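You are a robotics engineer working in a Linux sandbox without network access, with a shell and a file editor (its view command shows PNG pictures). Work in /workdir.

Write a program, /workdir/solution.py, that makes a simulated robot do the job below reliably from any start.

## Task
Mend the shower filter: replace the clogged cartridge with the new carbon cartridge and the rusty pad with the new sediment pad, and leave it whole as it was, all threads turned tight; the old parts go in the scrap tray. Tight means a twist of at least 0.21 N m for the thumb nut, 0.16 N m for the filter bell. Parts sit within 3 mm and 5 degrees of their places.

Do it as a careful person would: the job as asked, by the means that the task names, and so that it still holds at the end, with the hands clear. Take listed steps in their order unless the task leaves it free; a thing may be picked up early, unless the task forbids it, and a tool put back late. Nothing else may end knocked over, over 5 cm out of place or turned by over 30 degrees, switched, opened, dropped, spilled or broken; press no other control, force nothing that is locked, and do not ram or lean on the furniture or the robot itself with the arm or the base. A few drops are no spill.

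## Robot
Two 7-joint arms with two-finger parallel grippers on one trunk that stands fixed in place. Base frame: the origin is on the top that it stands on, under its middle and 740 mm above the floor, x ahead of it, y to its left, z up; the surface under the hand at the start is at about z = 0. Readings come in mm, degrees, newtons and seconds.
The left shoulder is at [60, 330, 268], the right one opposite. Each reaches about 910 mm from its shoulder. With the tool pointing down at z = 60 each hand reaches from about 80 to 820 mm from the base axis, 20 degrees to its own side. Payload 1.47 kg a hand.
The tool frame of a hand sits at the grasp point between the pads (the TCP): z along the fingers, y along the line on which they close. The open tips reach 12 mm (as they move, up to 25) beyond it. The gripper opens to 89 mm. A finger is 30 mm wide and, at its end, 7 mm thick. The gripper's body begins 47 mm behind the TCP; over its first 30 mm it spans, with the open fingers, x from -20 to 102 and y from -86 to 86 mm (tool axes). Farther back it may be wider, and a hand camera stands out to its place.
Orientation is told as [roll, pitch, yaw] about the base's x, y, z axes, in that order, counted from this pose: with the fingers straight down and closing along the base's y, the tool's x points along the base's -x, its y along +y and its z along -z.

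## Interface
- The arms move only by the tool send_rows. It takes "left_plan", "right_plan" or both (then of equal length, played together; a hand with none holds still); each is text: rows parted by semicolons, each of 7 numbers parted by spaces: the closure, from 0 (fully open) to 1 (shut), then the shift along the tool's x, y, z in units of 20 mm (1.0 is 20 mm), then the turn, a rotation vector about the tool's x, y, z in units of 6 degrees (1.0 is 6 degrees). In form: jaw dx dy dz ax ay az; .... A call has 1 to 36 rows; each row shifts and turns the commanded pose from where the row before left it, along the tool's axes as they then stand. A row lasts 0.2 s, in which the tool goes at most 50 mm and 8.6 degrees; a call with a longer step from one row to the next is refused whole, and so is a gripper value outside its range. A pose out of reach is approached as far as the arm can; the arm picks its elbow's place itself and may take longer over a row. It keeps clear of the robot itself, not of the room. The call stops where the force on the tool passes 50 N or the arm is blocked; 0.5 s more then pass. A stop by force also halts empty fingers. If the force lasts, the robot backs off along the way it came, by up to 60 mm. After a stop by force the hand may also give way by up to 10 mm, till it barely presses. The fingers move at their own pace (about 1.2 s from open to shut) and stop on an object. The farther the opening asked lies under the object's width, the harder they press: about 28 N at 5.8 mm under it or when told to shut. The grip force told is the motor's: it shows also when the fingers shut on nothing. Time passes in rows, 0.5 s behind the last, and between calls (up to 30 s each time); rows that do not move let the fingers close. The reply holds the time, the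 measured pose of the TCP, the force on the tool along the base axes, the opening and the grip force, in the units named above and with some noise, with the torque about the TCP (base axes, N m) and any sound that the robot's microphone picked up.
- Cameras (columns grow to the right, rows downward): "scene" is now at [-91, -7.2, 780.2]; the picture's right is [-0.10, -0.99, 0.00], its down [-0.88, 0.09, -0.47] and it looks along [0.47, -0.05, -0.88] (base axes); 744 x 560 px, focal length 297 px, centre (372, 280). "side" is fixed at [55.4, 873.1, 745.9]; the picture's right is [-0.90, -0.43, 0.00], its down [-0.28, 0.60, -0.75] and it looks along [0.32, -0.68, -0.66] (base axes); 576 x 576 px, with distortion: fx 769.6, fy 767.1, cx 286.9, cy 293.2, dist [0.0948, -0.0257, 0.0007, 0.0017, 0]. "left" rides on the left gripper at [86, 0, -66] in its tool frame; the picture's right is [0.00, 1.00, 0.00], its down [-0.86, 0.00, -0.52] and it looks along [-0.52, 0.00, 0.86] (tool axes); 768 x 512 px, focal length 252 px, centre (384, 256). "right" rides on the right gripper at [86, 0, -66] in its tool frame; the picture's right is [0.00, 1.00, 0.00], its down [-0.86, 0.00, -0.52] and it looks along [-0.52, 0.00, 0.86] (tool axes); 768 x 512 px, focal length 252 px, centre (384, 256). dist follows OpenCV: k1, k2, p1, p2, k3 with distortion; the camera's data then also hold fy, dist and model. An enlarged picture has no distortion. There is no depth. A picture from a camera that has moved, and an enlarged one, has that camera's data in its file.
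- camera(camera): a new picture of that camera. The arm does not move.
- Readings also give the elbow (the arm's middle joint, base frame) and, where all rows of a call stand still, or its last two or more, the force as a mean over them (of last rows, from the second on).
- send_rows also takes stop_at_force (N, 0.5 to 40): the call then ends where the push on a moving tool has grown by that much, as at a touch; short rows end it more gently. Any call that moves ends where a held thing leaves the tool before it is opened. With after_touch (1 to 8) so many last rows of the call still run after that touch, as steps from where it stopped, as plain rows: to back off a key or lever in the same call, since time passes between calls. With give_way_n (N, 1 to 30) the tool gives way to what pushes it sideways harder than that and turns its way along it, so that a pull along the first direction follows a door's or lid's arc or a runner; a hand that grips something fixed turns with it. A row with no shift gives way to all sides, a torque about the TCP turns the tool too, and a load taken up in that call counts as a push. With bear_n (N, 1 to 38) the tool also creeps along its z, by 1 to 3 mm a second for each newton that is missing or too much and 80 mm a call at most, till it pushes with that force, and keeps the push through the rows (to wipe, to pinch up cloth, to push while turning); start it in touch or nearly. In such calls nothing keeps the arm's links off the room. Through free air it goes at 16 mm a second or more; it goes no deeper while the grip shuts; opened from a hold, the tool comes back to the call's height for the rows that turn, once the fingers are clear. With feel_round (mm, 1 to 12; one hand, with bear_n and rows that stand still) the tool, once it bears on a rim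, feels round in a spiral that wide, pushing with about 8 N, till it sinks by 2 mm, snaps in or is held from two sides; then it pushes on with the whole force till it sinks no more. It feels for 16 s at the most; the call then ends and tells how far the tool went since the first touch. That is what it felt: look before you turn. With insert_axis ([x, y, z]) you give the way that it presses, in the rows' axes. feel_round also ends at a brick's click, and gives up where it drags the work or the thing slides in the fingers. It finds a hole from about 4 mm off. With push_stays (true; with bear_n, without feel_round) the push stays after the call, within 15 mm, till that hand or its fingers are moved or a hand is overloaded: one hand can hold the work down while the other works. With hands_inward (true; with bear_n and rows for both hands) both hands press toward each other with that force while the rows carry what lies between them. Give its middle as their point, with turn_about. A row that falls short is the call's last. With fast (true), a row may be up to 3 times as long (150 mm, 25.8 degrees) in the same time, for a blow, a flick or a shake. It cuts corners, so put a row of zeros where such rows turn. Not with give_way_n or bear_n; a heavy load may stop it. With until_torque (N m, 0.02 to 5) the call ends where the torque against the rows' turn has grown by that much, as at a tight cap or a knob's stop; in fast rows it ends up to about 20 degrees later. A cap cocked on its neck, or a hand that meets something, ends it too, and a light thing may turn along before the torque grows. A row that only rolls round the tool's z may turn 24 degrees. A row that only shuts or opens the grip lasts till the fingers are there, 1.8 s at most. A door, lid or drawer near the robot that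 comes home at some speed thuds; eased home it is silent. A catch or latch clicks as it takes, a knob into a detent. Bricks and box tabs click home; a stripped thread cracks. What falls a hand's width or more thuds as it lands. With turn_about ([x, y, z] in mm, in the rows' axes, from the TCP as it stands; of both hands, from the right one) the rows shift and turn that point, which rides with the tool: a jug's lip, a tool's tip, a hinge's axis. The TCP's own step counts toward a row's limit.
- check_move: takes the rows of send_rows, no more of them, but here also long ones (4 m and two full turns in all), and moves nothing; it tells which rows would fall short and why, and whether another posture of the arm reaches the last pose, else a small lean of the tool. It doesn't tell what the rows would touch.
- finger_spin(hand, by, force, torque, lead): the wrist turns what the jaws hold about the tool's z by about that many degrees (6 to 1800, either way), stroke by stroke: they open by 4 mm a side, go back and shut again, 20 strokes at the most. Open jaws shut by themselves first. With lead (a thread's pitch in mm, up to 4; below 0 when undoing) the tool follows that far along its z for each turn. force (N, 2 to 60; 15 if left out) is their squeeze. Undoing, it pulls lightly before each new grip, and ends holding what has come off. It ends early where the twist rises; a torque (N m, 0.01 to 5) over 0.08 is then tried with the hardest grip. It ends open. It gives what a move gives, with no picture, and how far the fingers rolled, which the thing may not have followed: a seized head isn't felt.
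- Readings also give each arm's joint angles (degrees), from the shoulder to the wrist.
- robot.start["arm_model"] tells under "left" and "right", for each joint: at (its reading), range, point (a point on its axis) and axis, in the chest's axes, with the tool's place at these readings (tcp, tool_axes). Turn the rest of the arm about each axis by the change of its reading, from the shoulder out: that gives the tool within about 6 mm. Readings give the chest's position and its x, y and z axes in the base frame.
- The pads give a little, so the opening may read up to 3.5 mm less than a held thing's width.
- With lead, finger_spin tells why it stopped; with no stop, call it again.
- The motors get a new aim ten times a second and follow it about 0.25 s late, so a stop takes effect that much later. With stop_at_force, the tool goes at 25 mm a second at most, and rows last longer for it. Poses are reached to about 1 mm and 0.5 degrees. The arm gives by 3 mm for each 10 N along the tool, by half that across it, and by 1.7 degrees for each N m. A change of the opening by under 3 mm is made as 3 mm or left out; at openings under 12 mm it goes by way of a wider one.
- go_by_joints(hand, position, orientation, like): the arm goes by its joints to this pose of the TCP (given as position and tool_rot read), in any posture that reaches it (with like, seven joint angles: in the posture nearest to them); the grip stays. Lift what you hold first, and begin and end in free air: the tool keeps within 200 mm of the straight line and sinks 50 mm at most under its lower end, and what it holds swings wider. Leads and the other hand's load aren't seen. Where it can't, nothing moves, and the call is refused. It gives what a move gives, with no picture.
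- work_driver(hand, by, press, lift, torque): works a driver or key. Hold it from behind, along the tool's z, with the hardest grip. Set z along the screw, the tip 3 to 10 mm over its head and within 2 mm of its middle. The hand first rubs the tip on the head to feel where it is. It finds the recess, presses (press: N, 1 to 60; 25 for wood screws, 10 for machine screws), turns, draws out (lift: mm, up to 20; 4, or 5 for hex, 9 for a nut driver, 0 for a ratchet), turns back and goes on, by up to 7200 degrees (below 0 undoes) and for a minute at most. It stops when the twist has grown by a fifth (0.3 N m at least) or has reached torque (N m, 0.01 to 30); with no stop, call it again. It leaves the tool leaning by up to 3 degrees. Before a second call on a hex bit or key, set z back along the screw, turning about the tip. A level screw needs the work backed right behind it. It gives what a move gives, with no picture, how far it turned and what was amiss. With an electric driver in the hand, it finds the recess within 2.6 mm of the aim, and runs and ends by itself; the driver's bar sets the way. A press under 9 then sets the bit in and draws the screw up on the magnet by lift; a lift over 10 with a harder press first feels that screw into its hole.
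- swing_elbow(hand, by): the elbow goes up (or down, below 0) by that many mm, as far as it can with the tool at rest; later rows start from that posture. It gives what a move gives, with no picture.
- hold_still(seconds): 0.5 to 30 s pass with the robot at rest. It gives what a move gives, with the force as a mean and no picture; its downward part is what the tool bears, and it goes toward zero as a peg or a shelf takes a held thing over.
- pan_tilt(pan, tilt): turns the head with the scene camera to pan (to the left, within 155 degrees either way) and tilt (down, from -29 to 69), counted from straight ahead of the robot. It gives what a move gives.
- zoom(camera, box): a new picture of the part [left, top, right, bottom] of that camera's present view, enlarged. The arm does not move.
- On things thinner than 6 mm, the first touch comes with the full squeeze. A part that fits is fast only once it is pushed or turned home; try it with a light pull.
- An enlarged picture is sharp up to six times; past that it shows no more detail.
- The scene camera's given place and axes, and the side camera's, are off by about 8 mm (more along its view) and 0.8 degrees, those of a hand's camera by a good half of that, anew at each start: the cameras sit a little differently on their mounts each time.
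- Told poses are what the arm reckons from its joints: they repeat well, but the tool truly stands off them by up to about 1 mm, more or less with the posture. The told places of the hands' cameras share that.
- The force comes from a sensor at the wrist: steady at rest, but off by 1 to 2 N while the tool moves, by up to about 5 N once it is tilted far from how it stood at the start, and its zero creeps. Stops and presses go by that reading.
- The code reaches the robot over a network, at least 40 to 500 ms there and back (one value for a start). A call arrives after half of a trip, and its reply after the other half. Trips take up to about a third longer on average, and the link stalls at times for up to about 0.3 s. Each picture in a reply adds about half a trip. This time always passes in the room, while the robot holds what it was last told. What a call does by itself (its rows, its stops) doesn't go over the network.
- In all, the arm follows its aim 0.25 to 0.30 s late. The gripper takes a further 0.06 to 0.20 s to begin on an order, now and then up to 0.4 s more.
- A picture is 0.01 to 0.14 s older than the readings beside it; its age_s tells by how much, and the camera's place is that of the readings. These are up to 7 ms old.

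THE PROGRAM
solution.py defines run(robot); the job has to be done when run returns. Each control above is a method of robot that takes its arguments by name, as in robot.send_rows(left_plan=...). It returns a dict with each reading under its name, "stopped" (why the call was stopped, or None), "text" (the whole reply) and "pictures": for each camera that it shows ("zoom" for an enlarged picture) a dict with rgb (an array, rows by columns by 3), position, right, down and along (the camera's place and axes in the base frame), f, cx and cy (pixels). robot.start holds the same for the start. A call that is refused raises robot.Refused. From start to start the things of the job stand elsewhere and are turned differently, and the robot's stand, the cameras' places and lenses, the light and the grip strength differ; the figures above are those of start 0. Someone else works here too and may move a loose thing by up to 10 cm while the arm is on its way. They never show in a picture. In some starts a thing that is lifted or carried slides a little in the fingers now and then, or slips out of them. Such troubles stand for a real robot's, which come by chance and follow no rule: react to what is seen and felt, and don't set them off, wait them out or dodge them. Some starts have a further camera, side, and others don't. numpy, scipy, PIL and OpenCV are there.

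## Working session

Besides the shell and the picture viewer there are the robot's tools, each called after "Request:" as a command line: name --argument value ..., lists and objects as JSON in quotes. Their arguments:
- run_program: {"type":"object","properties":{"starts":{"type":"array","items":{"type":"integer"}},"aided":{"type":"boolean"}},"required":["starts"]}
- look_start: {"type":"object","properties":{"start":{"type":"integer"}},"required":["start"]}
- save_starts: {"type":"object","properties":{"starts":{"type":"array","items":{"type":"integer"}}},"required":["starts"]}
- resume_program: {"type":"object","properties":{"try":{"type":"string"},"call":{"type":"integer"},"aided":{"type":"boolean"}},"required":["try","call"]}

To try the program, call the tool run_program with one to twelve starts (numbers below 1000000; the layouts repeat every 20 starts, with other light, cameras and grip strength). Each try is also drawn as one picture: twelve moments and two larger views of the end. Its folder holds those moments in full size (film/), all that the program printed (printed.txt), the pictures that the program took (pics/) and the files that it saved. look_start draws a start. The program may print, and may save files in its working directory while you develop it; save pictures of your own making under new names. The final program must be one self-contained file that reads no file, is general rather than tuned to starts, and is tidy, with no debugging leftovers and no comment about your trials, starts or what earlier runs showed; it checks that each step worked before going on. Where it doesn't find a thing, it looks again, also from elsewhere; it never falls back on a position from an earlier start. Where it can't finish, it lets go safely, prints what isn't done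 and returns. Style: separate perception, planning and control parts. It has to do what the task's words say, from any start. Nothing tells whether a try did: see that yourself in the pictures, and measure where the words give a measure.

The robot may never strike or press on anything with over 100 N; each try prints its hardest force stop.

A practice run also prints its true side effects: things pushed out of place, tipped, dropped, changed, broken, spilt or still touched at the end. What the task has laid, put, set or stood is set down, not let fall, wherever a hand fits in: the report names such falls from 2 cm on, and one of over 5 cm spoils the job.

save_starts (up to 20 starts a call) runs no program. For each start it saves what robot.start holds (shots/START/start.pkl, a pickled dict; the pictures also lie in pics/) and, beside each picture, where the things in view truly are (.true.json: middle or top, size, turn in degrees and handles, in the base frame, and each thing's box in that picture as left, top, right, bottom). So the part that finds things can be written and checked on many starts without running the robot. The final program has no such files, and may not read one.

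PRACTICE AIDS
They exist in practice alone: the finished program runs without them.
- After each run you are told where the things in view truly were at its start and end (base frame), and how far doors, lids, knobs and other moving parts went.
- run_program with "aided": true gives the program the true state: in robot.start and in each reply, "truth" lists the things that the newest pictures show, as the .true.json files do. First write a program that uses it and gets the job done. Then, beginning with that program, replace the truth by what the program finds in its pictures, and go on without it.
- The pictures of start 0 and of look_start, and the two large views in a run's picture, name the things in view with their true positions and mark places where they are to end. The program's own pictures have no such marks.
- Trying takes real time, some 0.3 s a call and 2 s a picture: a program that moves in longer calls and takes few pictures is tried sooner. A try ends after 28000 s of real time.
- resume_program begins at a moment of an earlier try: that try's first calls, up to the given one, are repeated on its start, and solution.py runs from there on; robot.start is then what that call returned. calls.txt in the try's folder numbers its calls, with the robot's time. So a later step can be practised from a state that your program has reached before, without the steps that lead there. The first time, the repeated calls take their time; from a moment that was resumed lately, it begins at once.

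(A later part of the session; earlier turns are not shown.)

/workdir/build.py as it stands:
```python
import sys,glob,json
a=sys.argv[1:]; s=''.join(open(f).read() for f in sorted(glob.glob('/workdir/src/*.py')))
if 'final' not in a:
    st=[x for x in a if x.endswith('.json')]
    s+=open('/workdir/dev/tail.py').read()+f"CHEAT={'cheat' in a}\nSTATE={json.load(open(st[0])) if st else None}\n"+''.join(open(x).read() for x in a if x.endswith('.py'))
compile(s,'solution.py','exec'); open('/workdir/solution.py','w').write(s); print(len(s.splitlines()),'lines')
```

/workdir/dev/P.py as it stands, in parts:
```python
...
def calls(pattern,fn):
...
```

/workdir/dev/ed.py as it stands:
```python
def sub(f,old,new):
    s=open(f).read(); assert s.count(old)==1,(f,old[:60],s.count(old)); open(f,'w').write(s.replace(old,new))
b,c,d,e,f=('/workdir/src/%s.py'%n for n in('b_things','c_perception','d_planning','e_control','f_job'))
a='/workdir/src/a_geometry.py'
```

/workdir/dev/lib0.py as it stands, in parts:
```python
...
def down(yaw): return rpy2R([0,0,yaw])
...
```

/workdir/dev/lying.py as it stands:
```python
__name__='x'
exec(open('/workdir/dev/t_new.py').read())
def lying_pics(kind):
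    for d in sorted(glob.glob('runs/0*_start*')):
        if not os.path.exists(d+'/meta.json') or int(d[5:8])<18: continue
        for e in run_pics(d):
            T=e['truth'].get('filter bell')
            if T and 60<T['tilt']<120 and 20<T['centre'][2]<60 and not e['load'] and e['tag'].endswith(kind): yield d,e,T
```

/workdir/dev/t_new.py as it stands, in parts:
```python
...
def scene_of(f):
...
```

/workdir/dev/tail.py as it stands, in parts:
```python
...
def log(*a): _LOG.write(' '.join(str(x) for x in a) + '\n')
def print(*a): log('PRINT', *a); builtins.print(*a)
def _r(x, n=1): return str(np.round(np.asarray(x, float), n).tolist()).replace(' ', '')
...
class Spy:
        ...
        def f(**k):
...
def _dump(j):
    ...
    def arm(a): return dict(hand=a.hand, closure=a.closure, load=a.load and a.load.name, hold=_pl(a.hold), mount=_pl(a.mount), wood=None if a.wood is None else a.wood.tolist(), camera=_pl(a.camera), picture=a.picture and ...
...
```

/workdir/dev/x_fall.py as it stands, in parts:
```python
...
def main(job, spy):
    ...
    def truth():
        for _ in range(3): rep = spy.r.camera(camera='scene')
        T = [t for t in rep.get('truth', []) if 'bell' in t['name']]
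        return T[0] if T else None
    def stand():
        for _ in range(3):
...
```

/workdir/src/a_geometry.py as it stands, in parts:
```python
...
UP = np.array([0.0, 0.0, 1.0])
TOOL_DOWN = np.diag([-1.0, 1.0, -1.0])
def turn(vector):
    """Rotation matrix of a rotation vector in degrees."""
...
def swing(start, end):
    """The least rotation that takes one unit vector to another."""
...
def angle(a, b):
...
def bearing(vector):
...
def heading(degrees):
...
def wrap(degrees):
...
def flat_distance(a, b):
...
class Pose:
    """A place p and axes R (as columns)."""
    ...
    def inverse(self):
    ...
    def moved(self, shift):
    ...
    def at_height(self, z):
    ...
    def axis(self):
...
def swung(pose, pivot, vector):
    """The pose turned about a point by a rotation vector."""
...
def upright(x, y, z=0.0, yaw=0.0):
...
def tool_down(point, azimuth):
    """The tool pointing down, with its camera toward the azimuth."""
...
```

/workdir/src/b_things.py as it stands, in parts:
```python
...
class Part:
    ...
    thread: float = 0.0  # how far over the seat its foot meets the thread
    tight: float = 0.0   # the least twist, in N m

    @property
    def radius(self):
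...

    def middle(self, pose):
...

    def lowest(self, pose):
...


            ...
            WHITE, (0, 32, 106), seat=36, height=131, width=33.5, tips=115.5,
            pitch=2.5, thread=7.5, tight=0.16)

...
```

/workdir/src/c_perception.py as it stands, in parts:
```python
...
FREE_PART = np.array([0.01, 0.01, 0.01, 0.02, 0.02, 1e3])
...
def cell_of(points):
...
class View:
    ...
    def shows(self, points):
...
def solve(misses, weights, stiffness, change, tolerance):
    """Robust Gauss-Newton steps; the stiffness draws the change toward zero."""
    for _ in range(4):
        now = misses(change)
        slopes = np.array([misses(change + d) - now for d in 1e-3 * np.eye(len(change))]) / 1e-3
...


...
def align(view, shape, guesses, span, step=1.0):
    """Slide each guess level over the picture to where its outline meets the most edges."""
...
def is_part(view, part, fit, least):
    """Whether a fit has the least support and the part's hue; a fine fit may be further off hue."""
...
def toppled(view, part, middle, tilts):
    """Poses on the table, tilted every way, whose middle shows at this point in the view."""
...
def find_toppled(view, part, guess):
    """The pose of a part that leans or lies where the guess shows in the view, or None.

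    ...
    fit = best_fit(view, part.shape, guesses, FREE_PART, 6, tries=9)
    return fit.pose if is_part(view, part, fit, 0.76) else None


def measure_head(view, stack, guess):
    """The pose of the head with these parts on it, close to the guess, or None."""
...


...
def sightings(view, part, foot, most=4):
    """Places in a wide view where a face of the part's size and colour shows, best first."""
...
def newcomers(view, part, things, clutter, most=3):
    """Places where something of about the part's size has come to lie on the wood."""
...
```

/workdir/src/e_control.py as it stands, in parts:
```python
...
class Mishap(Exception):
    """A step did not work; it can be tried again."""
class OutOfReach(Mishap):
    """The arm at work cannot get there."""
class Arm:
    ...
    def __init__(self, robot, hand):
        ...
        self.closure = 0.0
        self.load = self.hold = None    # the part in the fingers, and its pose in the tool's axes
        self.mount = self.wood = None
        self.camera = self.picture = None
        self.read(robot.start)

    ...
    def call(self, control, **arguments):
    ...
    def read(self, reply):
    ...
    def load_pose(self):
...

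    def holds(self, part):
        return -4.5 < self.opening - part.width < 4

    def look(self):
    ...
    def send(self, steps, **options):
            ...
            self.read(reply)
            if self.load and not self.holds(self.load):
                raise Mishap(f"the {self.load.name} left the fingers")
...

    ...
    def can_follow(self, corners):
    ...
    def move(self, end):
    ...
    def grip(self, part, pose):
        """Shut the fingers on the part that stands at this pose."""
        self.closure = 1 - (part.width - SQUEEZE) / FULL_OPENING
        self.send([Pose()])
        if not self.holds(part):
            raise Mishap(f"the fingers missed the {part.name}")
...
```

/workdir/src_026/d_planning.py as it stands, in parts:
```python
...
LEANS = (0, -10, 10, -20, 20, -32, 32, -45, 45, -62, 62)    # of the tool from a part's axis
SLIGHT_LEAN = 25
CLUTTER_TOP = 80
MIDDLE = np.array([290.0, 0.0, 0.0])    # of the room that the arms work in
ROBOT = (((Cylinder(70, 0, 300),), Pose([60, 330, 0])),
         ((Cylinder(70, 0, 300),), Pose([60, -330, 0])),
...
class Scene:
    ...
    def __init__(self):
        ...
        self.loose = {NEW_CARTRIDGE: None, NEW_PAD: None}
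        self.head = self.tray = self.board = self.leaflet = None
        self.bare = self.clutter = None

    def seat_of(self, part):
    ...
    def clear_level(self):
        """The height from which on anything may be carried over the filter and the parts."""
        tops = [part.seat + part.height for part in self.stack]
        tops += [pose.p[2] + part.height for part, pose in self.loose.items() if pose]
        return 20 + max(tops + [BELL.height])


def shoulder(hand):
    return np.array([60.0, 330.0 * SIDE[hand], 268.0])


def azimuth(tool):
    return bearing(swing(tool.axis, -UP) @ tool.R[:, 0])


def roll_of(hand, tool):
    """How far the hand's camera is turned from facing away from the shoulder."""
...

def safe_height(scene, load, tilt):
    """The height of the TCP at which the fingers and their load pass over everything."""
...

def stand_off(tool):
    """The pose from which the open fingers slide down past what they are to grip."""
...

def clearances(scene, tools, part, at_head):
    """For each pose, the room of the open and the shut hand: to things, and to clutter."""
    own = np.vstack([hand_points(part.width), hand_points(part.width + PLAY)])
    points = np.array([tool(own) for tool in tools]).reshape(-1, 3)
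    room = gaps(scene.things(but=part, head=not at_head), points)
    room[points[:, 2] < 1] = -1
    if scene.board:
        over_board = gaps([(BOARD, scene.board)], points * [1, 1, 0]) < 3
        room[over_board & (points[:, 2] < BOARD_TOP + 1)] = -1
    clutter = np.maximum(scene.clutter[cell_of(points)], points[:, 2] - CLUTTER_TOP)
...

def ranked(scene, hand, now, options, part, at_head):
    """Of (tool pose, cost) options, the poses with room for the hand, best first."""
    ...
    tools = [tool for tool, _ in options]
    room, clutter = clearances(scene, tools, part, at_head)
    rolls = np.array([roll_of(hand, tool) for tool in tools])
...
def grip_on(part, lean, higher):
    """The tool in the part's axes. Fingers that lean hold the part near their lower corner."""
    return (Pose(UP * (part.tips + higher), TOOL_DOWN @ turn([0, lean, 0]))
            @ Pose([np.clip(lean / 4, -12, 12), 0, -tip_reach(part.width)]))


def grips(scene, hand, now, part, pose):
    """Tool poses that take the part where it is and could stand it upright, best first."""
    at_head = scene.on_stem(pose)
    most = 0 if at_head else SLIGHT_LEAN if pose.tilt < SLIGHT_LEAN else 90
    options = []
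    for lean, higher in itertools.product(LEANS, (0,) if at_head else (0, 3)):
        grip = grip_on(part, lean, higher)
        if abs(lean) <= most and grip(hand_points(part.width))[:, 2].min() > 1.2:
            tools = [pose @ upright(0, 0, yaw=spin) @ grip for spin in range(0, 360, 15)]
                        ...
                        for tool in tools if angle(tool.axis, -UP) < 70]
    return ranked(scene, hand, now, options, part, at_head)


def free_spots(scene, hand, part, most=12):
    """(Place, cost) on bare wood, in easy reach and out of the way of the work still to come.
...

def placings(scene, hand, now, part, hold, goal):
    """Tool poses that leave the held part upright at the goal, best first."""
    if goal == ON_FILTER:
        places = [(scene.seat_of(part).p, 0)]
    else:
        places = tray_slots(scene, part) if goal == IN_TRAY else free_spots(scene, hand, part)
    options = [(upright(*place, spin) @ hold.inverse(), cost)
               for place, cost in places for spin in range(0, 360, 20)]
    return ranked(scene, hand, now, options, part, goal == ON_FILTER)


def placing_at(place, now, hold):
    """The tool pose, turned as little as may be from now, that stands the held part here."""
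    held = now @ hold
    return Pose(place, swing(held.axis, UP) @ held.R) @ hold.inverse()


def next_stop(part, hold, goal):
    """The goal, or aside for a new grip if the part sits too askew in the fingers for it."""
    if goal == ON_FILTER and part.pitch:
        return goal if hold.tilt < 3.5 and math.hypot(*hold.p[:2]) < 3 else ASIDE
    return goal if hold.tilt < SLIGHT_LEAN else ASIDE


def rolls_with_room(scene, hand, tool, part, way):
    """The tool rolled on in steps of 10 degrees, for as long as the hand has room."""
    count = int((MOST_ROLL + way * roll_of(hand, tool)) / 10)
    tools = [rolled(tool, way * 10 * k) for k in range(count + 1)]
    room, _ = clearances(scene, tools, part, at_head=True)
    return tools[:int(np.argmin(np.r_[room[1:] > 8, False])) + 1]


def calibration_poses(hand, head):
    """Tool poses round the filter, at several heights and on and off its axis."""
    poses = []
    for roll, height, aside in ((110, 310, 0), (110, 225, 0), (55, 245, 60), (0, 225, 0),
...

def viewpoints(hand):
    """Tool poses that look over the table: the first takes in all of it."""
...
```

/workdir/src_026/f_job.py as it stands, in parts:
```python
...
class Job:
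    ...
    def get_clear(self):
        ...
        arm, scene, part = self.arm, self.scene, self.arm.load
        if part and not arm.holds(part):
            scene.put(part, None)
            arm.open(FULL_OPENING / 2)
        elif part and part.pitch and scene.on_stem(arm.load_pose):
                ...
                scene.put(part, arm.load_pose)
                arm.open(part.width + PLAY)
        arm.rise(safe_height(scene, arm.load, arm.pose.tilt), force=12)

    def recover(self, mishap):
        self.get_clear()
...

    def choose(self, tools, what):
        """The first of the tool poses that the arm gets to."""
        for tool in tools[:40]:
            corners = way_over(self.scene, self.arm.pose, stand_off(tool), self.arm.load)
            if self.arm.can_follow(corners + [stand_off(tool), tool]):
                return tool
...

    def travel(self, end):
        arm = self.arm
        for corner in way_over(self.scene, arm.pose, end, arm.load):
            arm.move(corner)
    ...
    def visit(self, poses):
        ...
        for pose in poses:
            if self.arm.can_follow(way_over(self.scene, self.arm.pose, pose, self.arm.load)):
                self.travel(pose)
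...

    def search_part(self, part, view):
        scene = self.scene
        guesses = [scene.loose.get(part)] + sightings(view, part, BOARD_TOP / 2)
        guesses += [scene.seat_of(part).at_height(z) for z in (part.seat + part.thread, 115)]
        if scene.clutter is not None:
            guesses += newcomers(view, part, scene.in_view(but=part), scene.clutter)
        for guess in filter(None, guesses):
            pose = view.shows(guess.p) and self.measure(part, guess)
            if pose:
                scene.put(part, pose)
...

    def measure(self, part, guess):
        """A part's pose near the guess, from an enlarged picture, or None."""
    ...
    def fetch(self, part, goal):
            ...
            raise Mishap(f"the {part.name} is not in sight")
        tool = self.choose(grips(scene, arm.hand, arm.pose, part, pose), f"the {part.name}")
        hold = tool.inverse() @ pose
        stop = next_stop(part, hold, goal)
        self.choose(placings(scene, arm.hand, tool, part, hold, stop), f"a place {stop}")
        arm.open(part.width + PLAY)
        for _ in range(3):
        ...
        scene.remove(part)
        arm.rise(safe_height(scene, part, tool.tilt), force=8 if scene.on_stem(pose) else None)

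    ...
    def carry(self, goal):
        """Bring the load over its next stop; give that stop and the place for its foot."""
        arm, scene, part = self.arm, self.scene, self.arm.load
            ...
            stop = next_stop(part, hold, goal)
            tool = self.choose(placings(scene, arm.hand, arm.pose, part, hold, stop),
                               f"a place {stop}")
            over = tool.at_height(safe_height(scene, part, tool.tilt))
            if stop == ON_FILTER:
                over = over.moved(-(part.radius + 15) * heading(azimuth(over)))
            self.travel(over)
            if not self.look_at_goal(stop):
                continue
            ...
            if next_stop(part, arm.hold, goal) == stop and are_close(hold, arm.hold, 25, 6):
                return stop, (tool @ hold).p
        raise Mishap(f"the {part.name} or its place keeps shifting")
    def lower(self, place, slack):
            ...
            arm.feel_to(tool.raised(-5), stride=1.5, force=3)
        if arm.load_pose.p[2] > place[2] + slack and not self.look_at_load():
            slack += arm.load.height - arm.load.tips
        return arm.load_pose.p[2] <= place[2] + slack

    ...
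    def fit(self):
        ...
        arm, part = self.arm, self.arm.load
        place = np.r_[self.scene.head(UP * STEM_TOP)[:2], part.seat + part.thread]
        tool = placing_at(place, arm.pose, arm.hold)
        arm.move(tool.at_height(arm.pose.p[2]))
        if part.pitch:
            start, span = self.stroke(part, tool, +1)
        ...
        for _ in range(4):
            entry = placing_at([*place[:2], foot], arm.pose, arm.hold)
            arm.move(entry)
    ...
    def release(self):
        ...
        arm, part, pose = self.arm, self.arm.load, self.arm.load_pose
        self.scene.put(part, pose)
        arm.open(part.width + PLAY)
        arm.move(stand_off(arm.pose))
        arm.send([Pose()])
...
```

View /workdir/v/a.png

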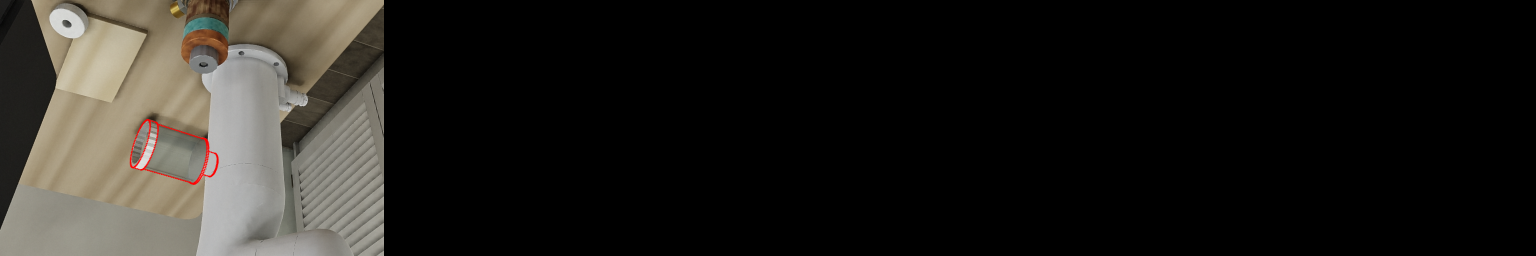

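```bash
cd /workdir && cat > dev/t_lying2.py <<'EOF'
exec(open('/workdir/dev/lying.py').read())
_bf=best_fit
def best_fit(*a,**k):
    global F; F=_bf(*a,**k); return F
seen=set(); res=[]
for pat in ('runs/026_start14[29]','runs/029_*','runs/024_start138','runs/023_*','runs/018_start126'):
  for d,e,c in calls(pat,'part'):
    if c['part']!='filter bell' or c['out'] or e['load']: continue
    g=PL(c['guess']); T=e['truth'].get('filter bell'); k=(d,tuple(np.round(g.p/30)),tuple(np.round(np.array(e['p'])/30)))
    if k in seen or (T and np.linalg.norm(BELL.middle(g)[:2]-T['centre'][:2])<110): continue
    seen.add(k)
    if len(seen)%2: continue
    v=V(e); find_toppled(v,BELL,g); f=F
    res.append((round(f.support,2),bool(is_part(v,BELL,f,0.3)),d[5:],e['n'],r1(BELL.middle(f.pose)),round(BELL.lowest(f.pose))))
print(len(res)); [print(r) for r in sorted(res,reverse=True)[:8]]
EOF
cat > dev/t_lying3.py <<'EOF'
exec(open('/workdir/dev/lying.py').read())
seen=set(); rng=np.random.default_rng(0)
def lying_near(view, part, place, most=3):
    guesses = toppled(view, part, np.r_[place[:2], part.radius], (90,))
    return align(view, part.shape, guesses, 140, 3.5)[:most]
for d,e,T in lying_pics('survey/look'):
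    k=(d,tuple(np.round(np.array(T['centre'])/20)),tuple(np.round(np.array(e['p'])/30)))
    if k in seen: continue
    seen.add(k); v=V(e); c=np.array(T['centre'])
    if not v.shows(c): continue
    t0=time.time(); G=lying_near(v,BELL,c+heading(rng.uniform(0,360))*rng.uniform(50,120),4)
    print(d[5:],e['n'],np.round(e['p']).astype(int).tolist(),[round(flat_distance(BELL.middle(g),c)) for g in G],f'{time.time()-t0:.1f}s')
EOF
python dev/t_lying2.py > /tmp/o2.txt & python dev/t_lying3.py | paste - - ; wait; cat /tmp/o2.txt | sed 's/np.float64//g'
```

```text
020_start100 188 [220, 0, 400] [4, 10, 208, 214] 4.0s	020_start100 204 [299, 150, 380] [3, 14, 21, 32] 3.6s
020_start100 216 [280, -130, 380] [85, 83, 77, 2] 4.0s	020_start100 227 [330, 330, 400] [2, 11, 6, 4] 3.8s
020_start102 206 [220, 0, 400] [6, 12, 13, 17] 3.3s	020_start102 219 [300, 150, 380] [4, 15, 27, 34] 3.8s
020_start102 230 [280, -130, 380] [83, 84, 92, 82] 3.5s	020_start102 241 [330, 330, 400] [2, 14, 8, 16] 3.8s
020_start105 166 [220, 0, 400] [4, 26, 33, 13] 3.8s	020_start105 181 [300, 150, 380] [133, 2, 136, 34] 4.1s
020_start105 193 [280, -130, 380] [21, 98, 147, 7] 4.0s	020_start105 206 [329, 330, 401] [32, 0, 14, 265] 3.7s
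020_start109 171 [220, 1, 400] [3, 15, 25, 25] 3.9s	020_start109 186 [300, 150, 380] [1, 19, 34, 26] 4.0s
020_start111 170 [221, 0, 400] [247, 24, 4, 242] 3.3s	020_start111 183 [300, 150, 380] [2, 46, 21, 9] 3.5s
020_start111 194 [280, -130, 380] [104, 104, 200, 206] 3.8s	020_start111 207 [330, 329, 400] [5, 5, 20, 219] 3.9s
023_start100 163 [220, 0, 400] [3, 11, 10, 15] 4.0s	023_start102 205 [220, 0, 400] [2, 5, 13, 186] 3.7s
023_start105 173 [220, 0, 400] [4, 86, 8, 19] 3.7s	023_start111 201 [280, -130, 380] [2, 6, 89, 86] 4.0s
023_start111 216 [331, 330, 400] [38, 43, 50, 60] 3.6s	023_start118 160 [220, 0, 400] [2, 16, 212, 14] 4.1s
023_start118 188 [280, -129, 380] [3, 127, 13, 142] 3.8s	024_start138 499 [220, 0, 400] [2, 30, 134, 129] 3.9s
024_start138 530 [280, -130, 380] [1, 132, 15, 135] 4.2s	024_start138 546 [330, 329, 400] [156, 156, 128, 211] 4.1s
029_start143 166 [221, 0, 400] [3, 13, 173, 172] 4.1s	029_start143 202 [220, 0, 400] [1, 14, 193, 187] 4.2s
029_start143 262 [220, 0, 400] [5, 7, 13, 10] 3.9s	029_start143 278 [300, 150, 380] [3, 10, 22, 14] 3.8s
029_start143 292 [280, -130, 380] [135, 125, 115, 159] 3.6s	029_start143 306 [329, 330, 400] [18, 2, 17, 3] 4.0s
029_start146 132 [220, 0, 400] [1, 29, 104, 10] 3.9s	029_start146 149 [300, 150, 380] [2, 14, 13, 4] 4.2s
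029_start146 317 [219, -1, 400] [1, 22, 6, 119] 3.7s	029_start146 333 [300, 150, 380] [111, 88, 1, 115] 3.9s
029_start146 348 [281, -131, 380] [2, 15, 115, 196] 4.7s	029_start146 362 [330, 330, 400] [163, 176, 190, 175] 4.1s
029_start150 190 [220, 0, 401] [3, 87, 16, 183] 4.0s	029_start154 226 [220, 0, 400] [2, 2, 15, 18] 4.0s
029_start154 530 [219, 0, 400] [4, 14, 13, 17] 4.0s	
175
(np.float32(0.69), True, '023_start116', 298, [242.1, -222.0, 40.2], 0)
(np.float32(0.67), True, '026_start142', 814, [216.7, -30.5, 68.8], 1)
(np.float32(0.55), False, '018_start126', 126, [217.1, -3.5, 69.8], 2)
(np.float32(0.54), True, '029_start143', 309, [490.1, 242.0, 48.5], -3)
(np.float32(0.54), True, '026_start142', 751, [176.5, 17.3, 69.8], -4)
(np.float32(0.54), False, '029_start146', 140, [241.3, 43.3, 60.8], -6)
(np.float32(0.53), True, '024_start138', 508, [299.8, 122.5, 69.1], -4)
(np.float32(0.53), False, '026_start142', 529, [148.0, -24.6, 75.5], 2)
```

```bash
cd /workdir && cat > /tmp/e6.py <<'EOF'
exec(open('/workdir/dev/ed.py').read())
# ---- perception
sub(c,"is_part(view, part, fit, 0.76)","is_part(view, part, fit, 0.72)")
sub(c,'''def measure_head(view''','''def lying_near(view, part, place, most=3):
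    """Places in a wide view, about this one, where the outline of the part on its side fits."""
    guesses = toppled(view, part, np.r_[place[:2], part.radius], (90,))
    poses = align(view, part.shape, guesses, 140, 3.5)[:most]
    return [Pose(part.middle(pose) - UP * part.height / 2) for pose in poses]


def measure_head(view''')
# ---- things
sub(b,'''    tight: float = 0.0   # the least twist, in N m
''','''    tight: float = 0.0   # the least twist, in N m
    waist: tuple = ()    # width and height of the place where it is gripped once it has toppled
''')
sub(b,"thread=7.5, tight=0.16)","thread=7.5, tight=0.16, waist=(63, 80))")
# ---- planning
sub(d,"self.head = self.tray = self.board = self.leaflet = None\n","self.head = self.tray = self.board = self.leaflet = None\n        self.last_slip = None\n")
sub(d,'''        tops = [part.seat + part.height for part in self.stack]
        tops += [pose.p[2] + part.height for part, pose in self.loose.items() if pose]
        return 20 + max(tops + [BELL.height])
''','''        tops = [part.seat + part.height for part in self.stack]
        return 20 + max(tops + self.loose_tops() + [BELL.height])

    def loose_tops(self):
        return [pose.p[2] + part.height for part, pose in self.loose.items() if pose]

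    def level_at(self, place):
        """The height from which on the bell may be carried over this place."""
        if flat_distance(place, self.head.p) < BESIDE - 6:
            return self.clear_level()
        if self.clutter[cell_of(place)] < BELL.radius + 8:
            return CLUTTER_TOP + 10
        return 12 + max(self.loose_tops() + [BOARD_TOP + NEW_CARTRIDGE.height])
''')
sub(d,"CLUTTER_TOP = 80\n","CLUTTER_TOP = 80\nBESIDE = 85        # how far from the stem the bell goes up and down\n")
s=open(d).read(); i=s.index('def safe_height'); j=s.index('def stand_off')
s=s[:i]+'''def safe_height(scene, tool, load):
    """The height of the TCP at which the fingers and their load pass over what is there.

    The bell bounces far if it falls, so it is kept low; the hand on it is high enough anyway.
    """
    low = load is BELL and tool.tilt < SLIGHT_LEAN
    level = scene.level_at(tool.p) if low else scene.clear_level()
    return level + 26 + (load.tips if load else 0) + tool.tilt / 2


def way_over(scene, hand, start, end, load):
    """The corners of the way up, across at a safe height, and down."""
    poses = [start] + path(hand, start, end, stride=8)
    tilted = max(start, end, key=lambda pose: pose.tilt)
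    heights = [safe_height(scene, Pose(pose.p, tilted.R), load) for pose in poses]
    if flat_distance(start.p, end.p) < 10 and abs(wrap(azimuth(end) - azimuth(start))) < 10:
        heights = [max(start.p[2], end.p[2])] * len(poses)
    corners = [start.at_height(max(start.p[2], heights[0]))]
    for pose, height, next_height in zip(poses, heights, heights[1:]):
        if height != next_height:
            corners += [pose.at_height(height), pose.at_height(next_height)]
    return corners + [end.at_height(max(end.p[2], heights[-1]))]


'''+s[j:]
s=s.replace('''def clearances(scene, tools, part, at_head):
    """For each pose, the room of the open and the shut hand: to things, and to clutter."""
    own = np.vstack([hand_points(part.width), hand_points(part.width + PLAY)])''','''def grip_width(part, pose):
    """Across the place where a part is gripped, given its pose on the table or in the hand."""
    return part.waist[0] if part.waist and pose.tilt > SLIGHT_LEAN else part.width


def clearances(scene, tools, part, width, at_head):
    """For each pose, the room of the open and the shut hand: to things, and to clutter."""
    own = np.vstack([hand_points(width), hand_points(width + PLAY)])''')
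open(d,'w').write(s)
sub(d,"def ranked(scene, hand, now, options, part, at_head):","def ranked(scene, hand, now, options, part, width, at_head):")
sub(d,"room, clutter = clearances(scene, tools, part, at_head)","room, clutter = clearances(scene, tools, part, width, at_head)")
sub(d,"room, _ = clearances(scene, tools, part, at_head=True)","room, _ = clearances(scene, tools, part, part.width, at_head=True)")
sub(d,'''    return (Pose(UP * (part.tips + higher), TOOL_DOWN @ turn([0, lean, 0]))
            @ Pose([np.clip(lean / 4, -12, 12), 0, -tip_reach(part.width)]))
''','''    axes = TOOL_DOWN @ turn([0, lean, 0])
    if part.waist and abs(lean) > SLIGHT_LEAN:
        return Pose(UP * (part.waist[1] + higher), axes) @ Pose([0, 0, -5])
    return (Pose(UP * (part.tips + higher), axes)
            @ Pose([np.clip(lean / 4, -12, 12), 0, -tip_reach(part.width)]))
''')
sub(d,'''    at_head = scene.on_stem(pose)
    most = 0 if at_head else SLIGHT_LEAN if pose.tilt < SLIGHT_LEAN else 90
''','''    at_head, width = scene.on_stem(pose), grip_width(part, pose)
    least = 0 if width == part.width else 45
    most = 0 if at_head else SLIGHT_LEAN if pose.tilt < SLIGHT_LEAN else 90
''')
sub(d,"if abs(lean) <= most and grip(hand_points(part.width))[:, 2].min() > 1.2:","if least <= abs(lean) <= most and grip(hand_points(width))[:, 2].min() > 1.2:")
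sub(d,"return ranked(scene, hand, now, options, part, at_head)","return ranked(scene, hand, now, options, part, width, at_head)")
sub(d,'''    return ranked(scene, hand, now, options, part, goal == ON_FILTER)
''','''    if goal == ON_FILTER and part is BELL:
        coming = bearing(scene.head.p - now.p)
        options = [(tool, abs(wrap(azimuth(tool) - coming)) / 3) for tool, _ in options]
    return ranked(scene, hand, now, options, part, grip_width(part, hold), goal == ON_FILTER)


def hover(scene, tool, part, goal):
    """Where the hand stops, before it leaves the part with this pose, to see both clearly."""
    if goal == ON_FILTER:
        tool = tool.moved(-(BESIDE if part is BELL else part.radius + 15) * heading(azimuth(tool)))
    return tool.at_height(safe_height(scene, tool, part))
''')
# ---- control
sub(e,'''        self.load = self.hold = None    # the part in the fingers, and its pose in the tool's axes
''','''        self.load = self.hold = None    # the part in the fingers, and its pose in the tool's axes
        self.width = 0.0                # of what they were last shut on
''')
sub(e,'''    def holds(self, part):
        return -4.5 < self.opening - part.width < 4
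''','''    def is_holding(self):
        return -4.5 < self.opening - self.width < 4
''')
sub(e,"if self.load and not self.holds(self.load):","if self.load and not self.is_holding():")
sub(e,'''        self.closure = 1 - (part.width - SQUEEZE) / FULL_OPENING
        self.send([Pose()])
        if not self.holds(part):''','''        self.width = grip_width(part, pose)
        self.closure = 1 - (self.width - SQUEEZE) / FULL_OPENING
        self.send([Pose()])
        if not self.is_holding():''')
# ---- job
sub(f,'''        if part and not arm.holds(part):
            scene.put(part, None)
''','''        if part and not arm.is_holding():
            scene.put(part, None)
            scene.last_slip = arm.load_pose
''')
sub(f,"arm.rise(safe_height(scene, arm.load, arm.pose.tilt), force=12)","arm.rise(safe_height(scene, arm.pose, arm.load), force=12)")
sub(f,'''    def choose(self, tools, what):''','''    def way_to(self, end):
        return way_over(self.scene, self.arm.hand, self.arm.pose, end, self.arm.load)

    def choose(self, tools, what):''')
sub(f,'''            corners = way_over(self.scene, self.arm.pose, stand_off(tool), self.arm.load)
            if self.arm.can_follow(corners + [stand_off(tool), tool]):''','''            if self.arm.can_follow(self.way_to(stand_off(tool)) + [stand_off(tool), tool]):''')
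sub(f,"for corner in way_over(self.scene, arm.pose, end, arm.load):","for corner in self.way_to(end):")
sub(f,"if self.arm.can_follow(way_over(self.scene, self.arm.pose, pose, self.arm.load)):","if self.arm.can_follow(self.way_to(pose)):")
s=open(f).read(); i=s.index('    def search_part'); j=s.index('    def measure(self')
s=s[:i]+'''    def search_part(self, part, view):
        for guess in whereabouts(view, self.scene, part):
            pose = view.shows(guess.p) and self.measure(part, guess)
            if pose:
                self.scene.put(part, pose)
                return True
        return False

'''+s[j:]
open(f,'w').write(s)
sub(d,'''def viewpoints(hand):''','''def whereabouts(view, scene, part):
    """Where a loose part may be by a wide view, the likeliest places first."""
    if scene.loose[part]:
        yield scene.loose[part]
    yield from sightings(view, part, BOARD_TOP / 2)
    yield from (scene.seat_of(part).at_height(z) for z in (part.seat + part.thread, 115))
    if scene.clutter is not None:
        yield from newcomers(view, part, scene.in_view(but=part), scene.clutter)
    last = scene.loose[part] or scene.last_slip
    if last and part.height > part.radius:
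        yield from lying_near(view, part, last.p)


def viewpoints(hand):''')
sub(f,'''        arm.open(part.width + PLAY)
        for _ in range(3):
            self.travel(stand_off(tool))
''','''        for _ in range(3):
            arm.open(grip_width(part, pose) + PLAY)
            self.travel(stand_off(tool))
''')
sub(f,"arm.rise(safe_height(scene, part, tool.tilt), force=8 if scene.on_stem(pose) else None)","arm.rise(safe_height(scene, tool, part), force=8 if scene.on_stem(pose) else None)")
sub(f,'''            over = tool.at_height(safe_height(scene, part, tool.tilt))
            if stop == ON_FILTER:
                over = over.moved(-(part.radius + 15) * heading(azimuth(over)))
            self.travel(over)
''','''            self.travel(hover(scene, tool, part, stop))
''')
sub(f,'''        arm.move(tool.at_height(arm.pose.p[2]))
        if part.pitch:''','''        arm.rise(safe_height(self.scene, tool, part))
        arm.move(tool.at_height(arm.pose.p[2]))
        if part.pitch:''')
sub(f,'''        self.scene.put(part, pose)
        arm.open(part.width + PLAY)
''','''        self.scene.put(part, pose)
        arm.open(arm.width + PLAY)
''')
EOF
python /tmp/e6.py && python build.py && cat > dev/t_grips.py <<'EOF'
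exec(open('/workdir/dev/lying.py').read())
seen=set()
for d,e,T in lying_pics('survey/look'):
    k=(d,tuple(np.round(np.array(T['centre'])/20)))
    if k in seen or abs(e['p'][0]-220)>3: continue
    seen.add(k); v=V(e); c=np.array(T['centre'])
    sc=scene_of(sorted(glob.glob(d+'/state_*.json'),key=lambda f:int(f.split('_')[-1][:-5]))[-1]); sc.remove(BELL)
    p=best_fit(v,BELL.shape,toppled(v,BELL,c,(90,)),FREE_PART,8).pose; p=Pose(c-65.5*heading(bearing(p.axis)),swing(UP,heading(bearing(p.axis))))
    out=[]
    for hand in ('left','right'):
        now=tool_down([220,0,400],180); G=grips(sc,hand,now,BELL,p)
        out.append([(round(t.tilt),round(roll_of(hand,t))) for t in G[:2]])
    print(d[5:],c[:2],round(bearing(p.axis)),*out)
EOF
python dev/t_grips.py
```

```text
1792 lines
020_start100 [220. 475.] 120 [(45, -107), (47, -100)] []
020_start102 [218. 545.] 122 [(45, -116), (46, -110)] []
020_start105 [286. 527.] 13 [(28, -26), (30, -30)] []
020_start109 [206. 500.] 123 [(45, -112), (46, -106)] []
020_start111 [ 88. 520.] 176 [(45, -89), (46, -95)] []
023_start100 [209. 457.] 122 [(45, -104), (46, -98)] []
023_start102 [223. 417.] 115 [(45, -97), (46, -103)] []
023_start105 [341. 432.] 44 [] []
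023_start111 [ -21. -115.] -101 [(28, -2), (30, 2)] []
023_start118 [ 201. -245.] 147 [(46, 40), (28, 45)] [(46, -75), (45, -68)]
024_start138 [ 148. -190.] 137 [(45, 38), (46, 44)] [(28, 73), (45, -108)]
029_start143 [ 256. -310.] 106 [(45, -1), (47, 5)] [(45, -85), (47, -79)]
029_start143 [ 234. -316.] 108 [(45, 2), (46, 8)] [(45, -84), (46, -78)]
029_start143 [342. 255.] -108 [(28, -89), (28, 91)] [(28, 9), (28, 9)]
029_start146 [205. 179.] -59 [(28, -12), (28, -12)] [(28, 48), (28, 49)]
029_start146 [407.  86.] 28 [] []
029_start150 [325. 140.] 75 [] []
029_start154 [ 199. -348.] -129 [] [(45, 62), (45, 64)]
029_start154 [380. 249.] -95 [] []
```

```bash
cd /workdir && cat > /tmp/e7.py <<'EOF'
exec(open('/workdir/dev/ed.py').read())
s=open(d).read()
i=s.index('def ranked('); j=s.index('def free_spots')
s=s[:i]+'''def ranked(scene, hand, now, options, part, width, at_head, least_room=2):
    """Of (tool pose, cost) options, the poses with room for the hand, best first."""
    options = [(tool, cost) for tool, cost in options if may_reach(hand, tool)]
    if not options:
        return []
    tools = [tool for tool, _ in options]
    room, clutter = clearances(scene, tools, part, width, at_head)
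    rolls = np.array([roll_of(hand, tool) for tool in tools])
    costs = (np.array([cost for _, cost in options]) + 2 * np.maximum(16 - room, 0)
             + 200 * (room < 2) + 2 * np.maximum(12 - clutter, 0) + (rolls / 40) ** 2
             + abs(rolls - roll_of(hand, now)) / 30)
    return [tools[k] for k in np.argsort(costs) if room[k] > least_room]


def leaning(degrees):
    return TOOL_DOWN @ turn([0, degrees, 0])


def tip_grips(part, most_lean, highers):
    """(Tool in the part's axes, cost). Fingers that lean hold it near their lower corner."""
    options = [(Pose(UP * (part.tips + higher), leaning(lean))
                @ Pose([np.clip(lean / 4, -12, 12), 0, -tip_reach(part.width)]),
                2.5 * abs(lean) + 4 * higher)
               for lean in LEANS if abs(lean) <= most_lean for higher in highers]
    return [option for option in options if option[0](hand_points(part.width))[:, 2].min() > 1.2]


def waist_grips(part):
    """(Tool in the part's axes, cost). Crosswise fingers can only lay it down elsewhere."""
    height = part.waist[1]
    kinds = [(45, height), (62, height)] + [(90, height - lower) for lower in (0, 25, 50)]
    return [(Pose(UP * z, leaning(side * lean)) @ Pose([0, 0, -5]), 2.5 * lean)
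            for lean, z in kinds for side in (-1, 1)]


def grips(scene, hand, now, part, pose):
    """Tool poses that take the part where it is, best first."""
    at_head, width = scene.on_stem(pose), grip_width(part, pose)
    fallen = pose.tilt > SLIGHT_LEAN
    if width != part.width:
        kinds = waist_grips(part)
    elif at_head:
        kinds = tip_grips(part, 0, (0,))
    else:
        kinds = tip_grips(part, 90 if fallen else SLIGHT_LEAN, (0, 3))
    tools = [(pose @ upright(0, 0, yaw=spin) @ grip, cost)
             for grip, cost in kinds for spin in range(0, 360, 15)]
    options = [(tool, cost + (tool.tilt / 6) ** 2)
               for tool, cost in tools if angle(tool.axis, -UP) < 70]
    return ranked(scene, hand, now, options, part, width, at_head, -5 if fallen else 2)


'''+s[j:]
i=s.index('def placings('); j=s.index('def hover(')
s=s[:i]+'''def placings(scene, hand, now, part, hold, goal):
    """Tool poses that leave the held part upright at the goal if they can, best first."""
    if hold.tilt > CROSSWISE:
        return layings(scene, hand, now, part, hold)
    if goal == ON_FILTER:
        places = [(scene.seat_of(part).p, 0)]
    else:
        places = tray_slots(scene, part) if goal == IN_TRAY else free_spots(scene, hand, part)
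    options = [(upright(*place, spin) @ hold.inverse(), cost)
               for place, cost in places for spin in range(0, 360, 20)]
    if goal == ON_FILTER and part is BELL:
        coming = bearing(scene.head.p - now.p)
        options = [(tool, abs(wrap(azimuth(tool) - coming)) / 3) for tool, _ in options]
    return ranked(scene, hand, now, options, part, grip_width(part, hold), goal == ON_FILTER)


def layings(scene, hand, now, part, hold):
    """Tool poses that lay a part that is held crosswise where it can then be stood up."""
    options = []
    for (place, cost), way in itertools.product(free_spots(scene, hand, part), range(0, 360, 20)):
        held = tool_down(place, way) @ hold
        level = swing(held.axis, heading(bearing(held.axis))) @ held.R
        pose = Pose(place + UP * part.radius, level) @ Pose(-UP * part.height / 2)
        spine = pose(np.outer(np.linspace(0, part.height, 6), UP)) * [1, 1, 0]
        if min(gaps(scene.in_view(but=part), spine).min(),
               scene.clutter[cell_of(spine)].min()) > part.radius:
            askew = abs(wrap(bearing(pose.axis) - bearing(shoulder(hand) - place)))
            options.append((pose @ hold.inverse(), cost + askew / 4))
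    tools = ranked(scene, hand, now, options, part, grip_width(part, hold), False)[:24]
    return [tool for tool in tools
            if any((grip.inverse() @ tool @ hold).tilt < CROSSWISE
                   for grip in grips(scene, hand, tool, part, tool @ hold)[:1])]


'''+s[j:]
open(d,'w').write(s)
sub(d,"SLIGHT_LEAN = 25\n","SLIGHT_LEAN = 25\nCROSSWISE = 76     # the lean from which on the hand cannot stand a part up\n")
sub(d,"room[points[:, 2] < 1] = -1","room[points[:, 2] < 1] = -np.inf")
sub(d,"room[over_board & (points[:, 2] < BOARD_TOP + 1)] = -1","room[over_board & (points[:, 2] < BOARD_TOP + 1)] = -np.inf")
sub(d,'''def placing_at(place, now, hold):
    """The tool pose, turned as little as may be from now, that stands the held part here."""
    held = now @ hold
    return Pose(place, swing(held.axis, UP) @ held.R) @ hold.inverse()
''','''def placing_at(place, now, hold):
    """The tool pose, turned as little as may be from now, with the held part on this axis."""
    held = now @ hold
    return Pose(place.p, swing(held.axis, place.axis) @ held.R) @ hold.inverse()
''')
s=open(f).read()
i=s.index('    def choose(self'); j=s.index('    def travel(')
s=s[:i]+'''    def gets_to(self, tool):
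        return self.arm.can_follow(self.way_to(stand_off(tool)) + [stand_off(tool), tool])

    def choose_placing(self, part, now, hold, stop):
        """The best tool pose that the arm gets to for leaving the part, or None."""
        tools = placings(self.scene, self.arm.hand, now, part, hold, stop)
        return next(filter(self.gets_to, tools[:40]), None)

    def choose_grip(self, part, pose, goal):
        """The best grip that the arm gets to, and with which it gets to the part's next stop."""
        useless = []
        for tool in grips(self.scene, self.arm.hand, self.arm.pose, part, pose)[:80]:
            hold = tool.inverse() @ pose
            if all(angle(hold.axis, other.axis) > 3 for other in useless) and self.gets_to(tool):
                if self.choose_placing(part, tool, hold, next_stop(part, hold, goal)):
                    return tool
                useless.append(hold)
        raise OutOfReach(f"the {self.arm.hand} arm cannot bring the {part.name} {goal}")

'''+s[j:]
open(f,'w').write(s)
sub(f,'''        tool = self.choose(grips(scene, arm.hand, arm.pose, part, pose), f"the {part.name}")
        hold = tool.inverse() @ pose
        stop = next_stop(part, hold, goal)
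        self.choose(placings(scene, arm.hand, tool, part, hold, stop), f"a place {stop}")
        for''','''        tool = self.choose_grip(part, pose, goal)
        for''')
sub(f,'''            tool = self.choose(grips(scene, arm.hand, arm.pose, part, pose), f"the {part.name}")
''','''            tool = self.choose_grip(part, pose, goal)
''')
sub(f,'''            tool = self.choose(placings(scene, arm.hand, arm.pose, part, hold, stop),
                               f"a place {stop}")
''','''            tool = self.choose_placing(part, arm.pose, hold, stop)
            if tool is None:
                raise OutOfReach(f"the {arm.hand} arm cannot reach a place {stop}")
''')
sub(f,"return stop, (tool @ hold).p","return stop, tool @ hold")
sub(f,"give that stop and the place for its foot.","give that stop and the load's place there.")
sub(f,"if arm.load_pose.p[2] > place[2] + slack and not","if arm.load_pose.p[2] > place.p[2] + slack and not")
sub(f,"return arm.load_pose.p[2] <= place[2] + slack","return arm.load_pose.p[2] <= place.p[2] + slack")
sub(f,"place = np.r_[self.scene.head(UP * STEM_TOP)[:2], part.seat + part.thread]","place = Pose(self.scene.head(UP * STEM_TOP)).at_height(part.seat + part.thread)")
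sub(f,"entry = placing_at([*place[:2], foot], arm.pose, arm.hold)","entry = placing_at(place.at_height(foot), arm.pose, arm.hold)")
sub(f,'''        for _ in range(3):
            if not self.is_done(part, goal):''','''        for _ in range(4):
            if not self.is_done(part, goal):''')
EOF
python /tmp/e7.py && python build.py && cat > dev/t_grips.py <<'EOF'
exec(open('/workdir/dev/lying.py').read())
seen=set()
for d,e,T in lying_pics('survey/look'):
    k=(d,tuple(np.round(np.array(T['centre'])/20)))
    if k in seen or abs(e['p'][0]-220)>3: continue
    seen.add(k); v=V(e); c=np.array(T['centre'])
    sc=scene_of(sorted(glob.glob(d+'/state_*.json'),key=lambda f:int(f.split('_')[-1][:-5]))[-1]); sc.remove(BELL)
    p=align(v,BELL.shape,toppled(v,BELL,c,(90,)),8)[0]; w=min((T['yaw']+90*k for k in range(4)),key=lambda w:abs(wrap(w-bearing(p.axis)))); p=Pose(c-65.5*heading(w),swing(UP,heading(w)))
    out=[]; t0=time.time()
    for hand in ('left','right'):
        now=tool_down([220,0,400],180); G=grips(sc,hand,now,BELL,p)
        if not G: out.append('-'); continue
        t=G[0]; hold=t.inverse()@p; P=placings(sc,hand,t,BELL,hold,ASIDE); room=clearances(sc,[t],BELL,63,False)[0][0]
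        out.append(f"lean {hold.tilt:.0f} tilt {t.tilt:.0f} roll {roll_of(hand,t):.0f} room {room:.0f} places {len(P)} |")
    print(d[5:],c[:2],round(wrap(w)),*out,f'{time.time()-t0:.1f}s')
EOF
python dev/t_grips.py
```

```text
1837 lines
020_start100 [220. 475.] 121 lean 45 tilt 45 roll -106 room 158 places 121 | - 0.1s
020_start102 [218. 545.] 123 lean 45 tilt 45 roll -115 room 113 places 105 | - 0.1s
020_start105 [286. 527.] 13 lean 62 tilt 28 roll -26 room 20 places 113 | - 0.1s
020_start109 [206. 500.] 126 lean 45 tilt 45 roll -110 room 148 places 100 | - 0.1s
020_start111 [ 88. 520.] 170 lean 45 tilt 45 roll -99 room 174 places 149 | - 0.1s
023_start100 [209. 457.] 123 lean 45 tilt 45 roll -104 room 165 places 128 | - 0.1s
023_start102 [223. 417.] 113 lean 45 tilt 45 roll -98 room 91 places 105 | lean 90 tilt 8 roll 37 room 79 places 15 | 0.6s
023_start105 [341. 432.] 38 lean 90 tilt 7 roll 19 room 26 places 20 | - 0.8s
023_start111 [ -21. -115.] -98 lean 62 tilt 29 roll 0 room 172 places 141 | lean 90 tilt 7 roll -25 room 143 places 15 | 0.8s
023_start118 [ 201. -245.] 148 lean 45 tilt 46 roll 40 room 27 places 124 | lean 45 tilt 45 roll -68 room 11 places 130 | 0.2s
024_start138 [ 148. -190.] 165 lean 45 tilt 45 roll 67 room 33 places 113 | lean 45 tilt 45 roll -79 room 33 places 136 | 0.2s
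029_start143 [ 256. -310.] 103 lean 45 tilt 45 roll -3 room 28 places 107 | lean 45 tilt 45 roll -87 room 28 places 136 | 0.2s
029_start143 [ 234. -316.] 107 lean 45 tilt 45 roll 1 room 32 places 107 | lean 45 tilt 45 roll -84 room 32 places 136 | 0.2s
029_start143 [342. 255.] 77 lean 90 tilt 17 roll -81 room 7 places 24 | lean 90 tilt 17 roll 13 room 7 places 24 | 1.6s
029_start146 [205. 179.] -56 lean 62 tilt 28 roll -10 room 12 places 111 | lean 62 tilt 28 roll 50 room 18 places 80 | 0.2s
029_start146 [407.  86.] 27 lean 90 tilt 12 roll -114 room 12 places 21 | - 0.9s
029_start150 [325. 140.] 76 lean 90 tilt 1 roll -63 room 7 places 14 | lean 90 tilt 1 roll 16 room 7 places 8 | 1.2s
029_start154 [ 199. -348.] -127 lean 90 tilt 7 roll -48 room 116 places 21 | lean 45 tilt 46 roll 64 room 149 places 138 | 0.9s
029_start154 [380. 249.] -96 lean 62 tilt 29 roll -77 room -2 places 136 | lean 45 tilt 45 roll 26 room -4 places 140 | 0.2s
```

```bash
cd /workdir && cat > dev/x_fall.py <<'EOF'
# drops of the bell from its carrying height, a little tilted: can it be stood up again?
def main(job, spy):
    job.persist(job.begin); job.persist(lambda: job.bring(BELL, ASIDE))
    rng = np.random.default_rng(int(spy.start['left_position'][0] * 10))
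    def stand():
        for _ in range(4):
            if not job.arm.load: job.fetch(BELL, ASIDE)
            log('FALL  lean', round(job.arm.hold.tilt), job.arm.hand)
            job.deliver(ASIDE)
            if job.scene.loose[BELL].tilt < 5: return
        raise Mishap('not stood')
    for k in range(5):
        try:
            job.persist(lambda: job.arm.load or job.fetch(BELL, ASIDE))
            arm, sc = job.arm, job.scene
            spots = free_spots(sc, arm.hand, BELL, 6); p = spots[rng.integers(len(spots))][0]
            end = tool_down(p, bearing(p - shoulder(arm.hand))); end = end.at_height(safe_height(sc, end, BELL))
            if arm.can_follow(job.way_to(end)): job.travel(end)
            arm.move(swung(arm.pose, arm.load_pose.p, 14 * heading(rng.uniform(0, 360))))
            sc.last_slip = arm.load_pose; sc.put(BELL, None)
            arm.open(BELL.width + 25); arm.rise(330); arm.call('hold_still', seconds=2)
            job.survey(); T = _TRUTH['filter bell']
            log('FALL', k, 'from', _r(sc.last_slip.p, 0), 'to', T['centre'], 'tilt', T['tilt'], 'yaw', T['yaw'], 'seen', bool(sc.loose[BELL]), 'call', _CTX['n']); _dump(job)
            if not sc.loose[BELL] or sc.loose[BELL].tilt > 5: job.persist(stand); log('FALL  stood')
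        except Mishap as m:
            log('FALL END', m); return
EOF
python build.py dev/x_fall.py
```

```text
1863 lines
```

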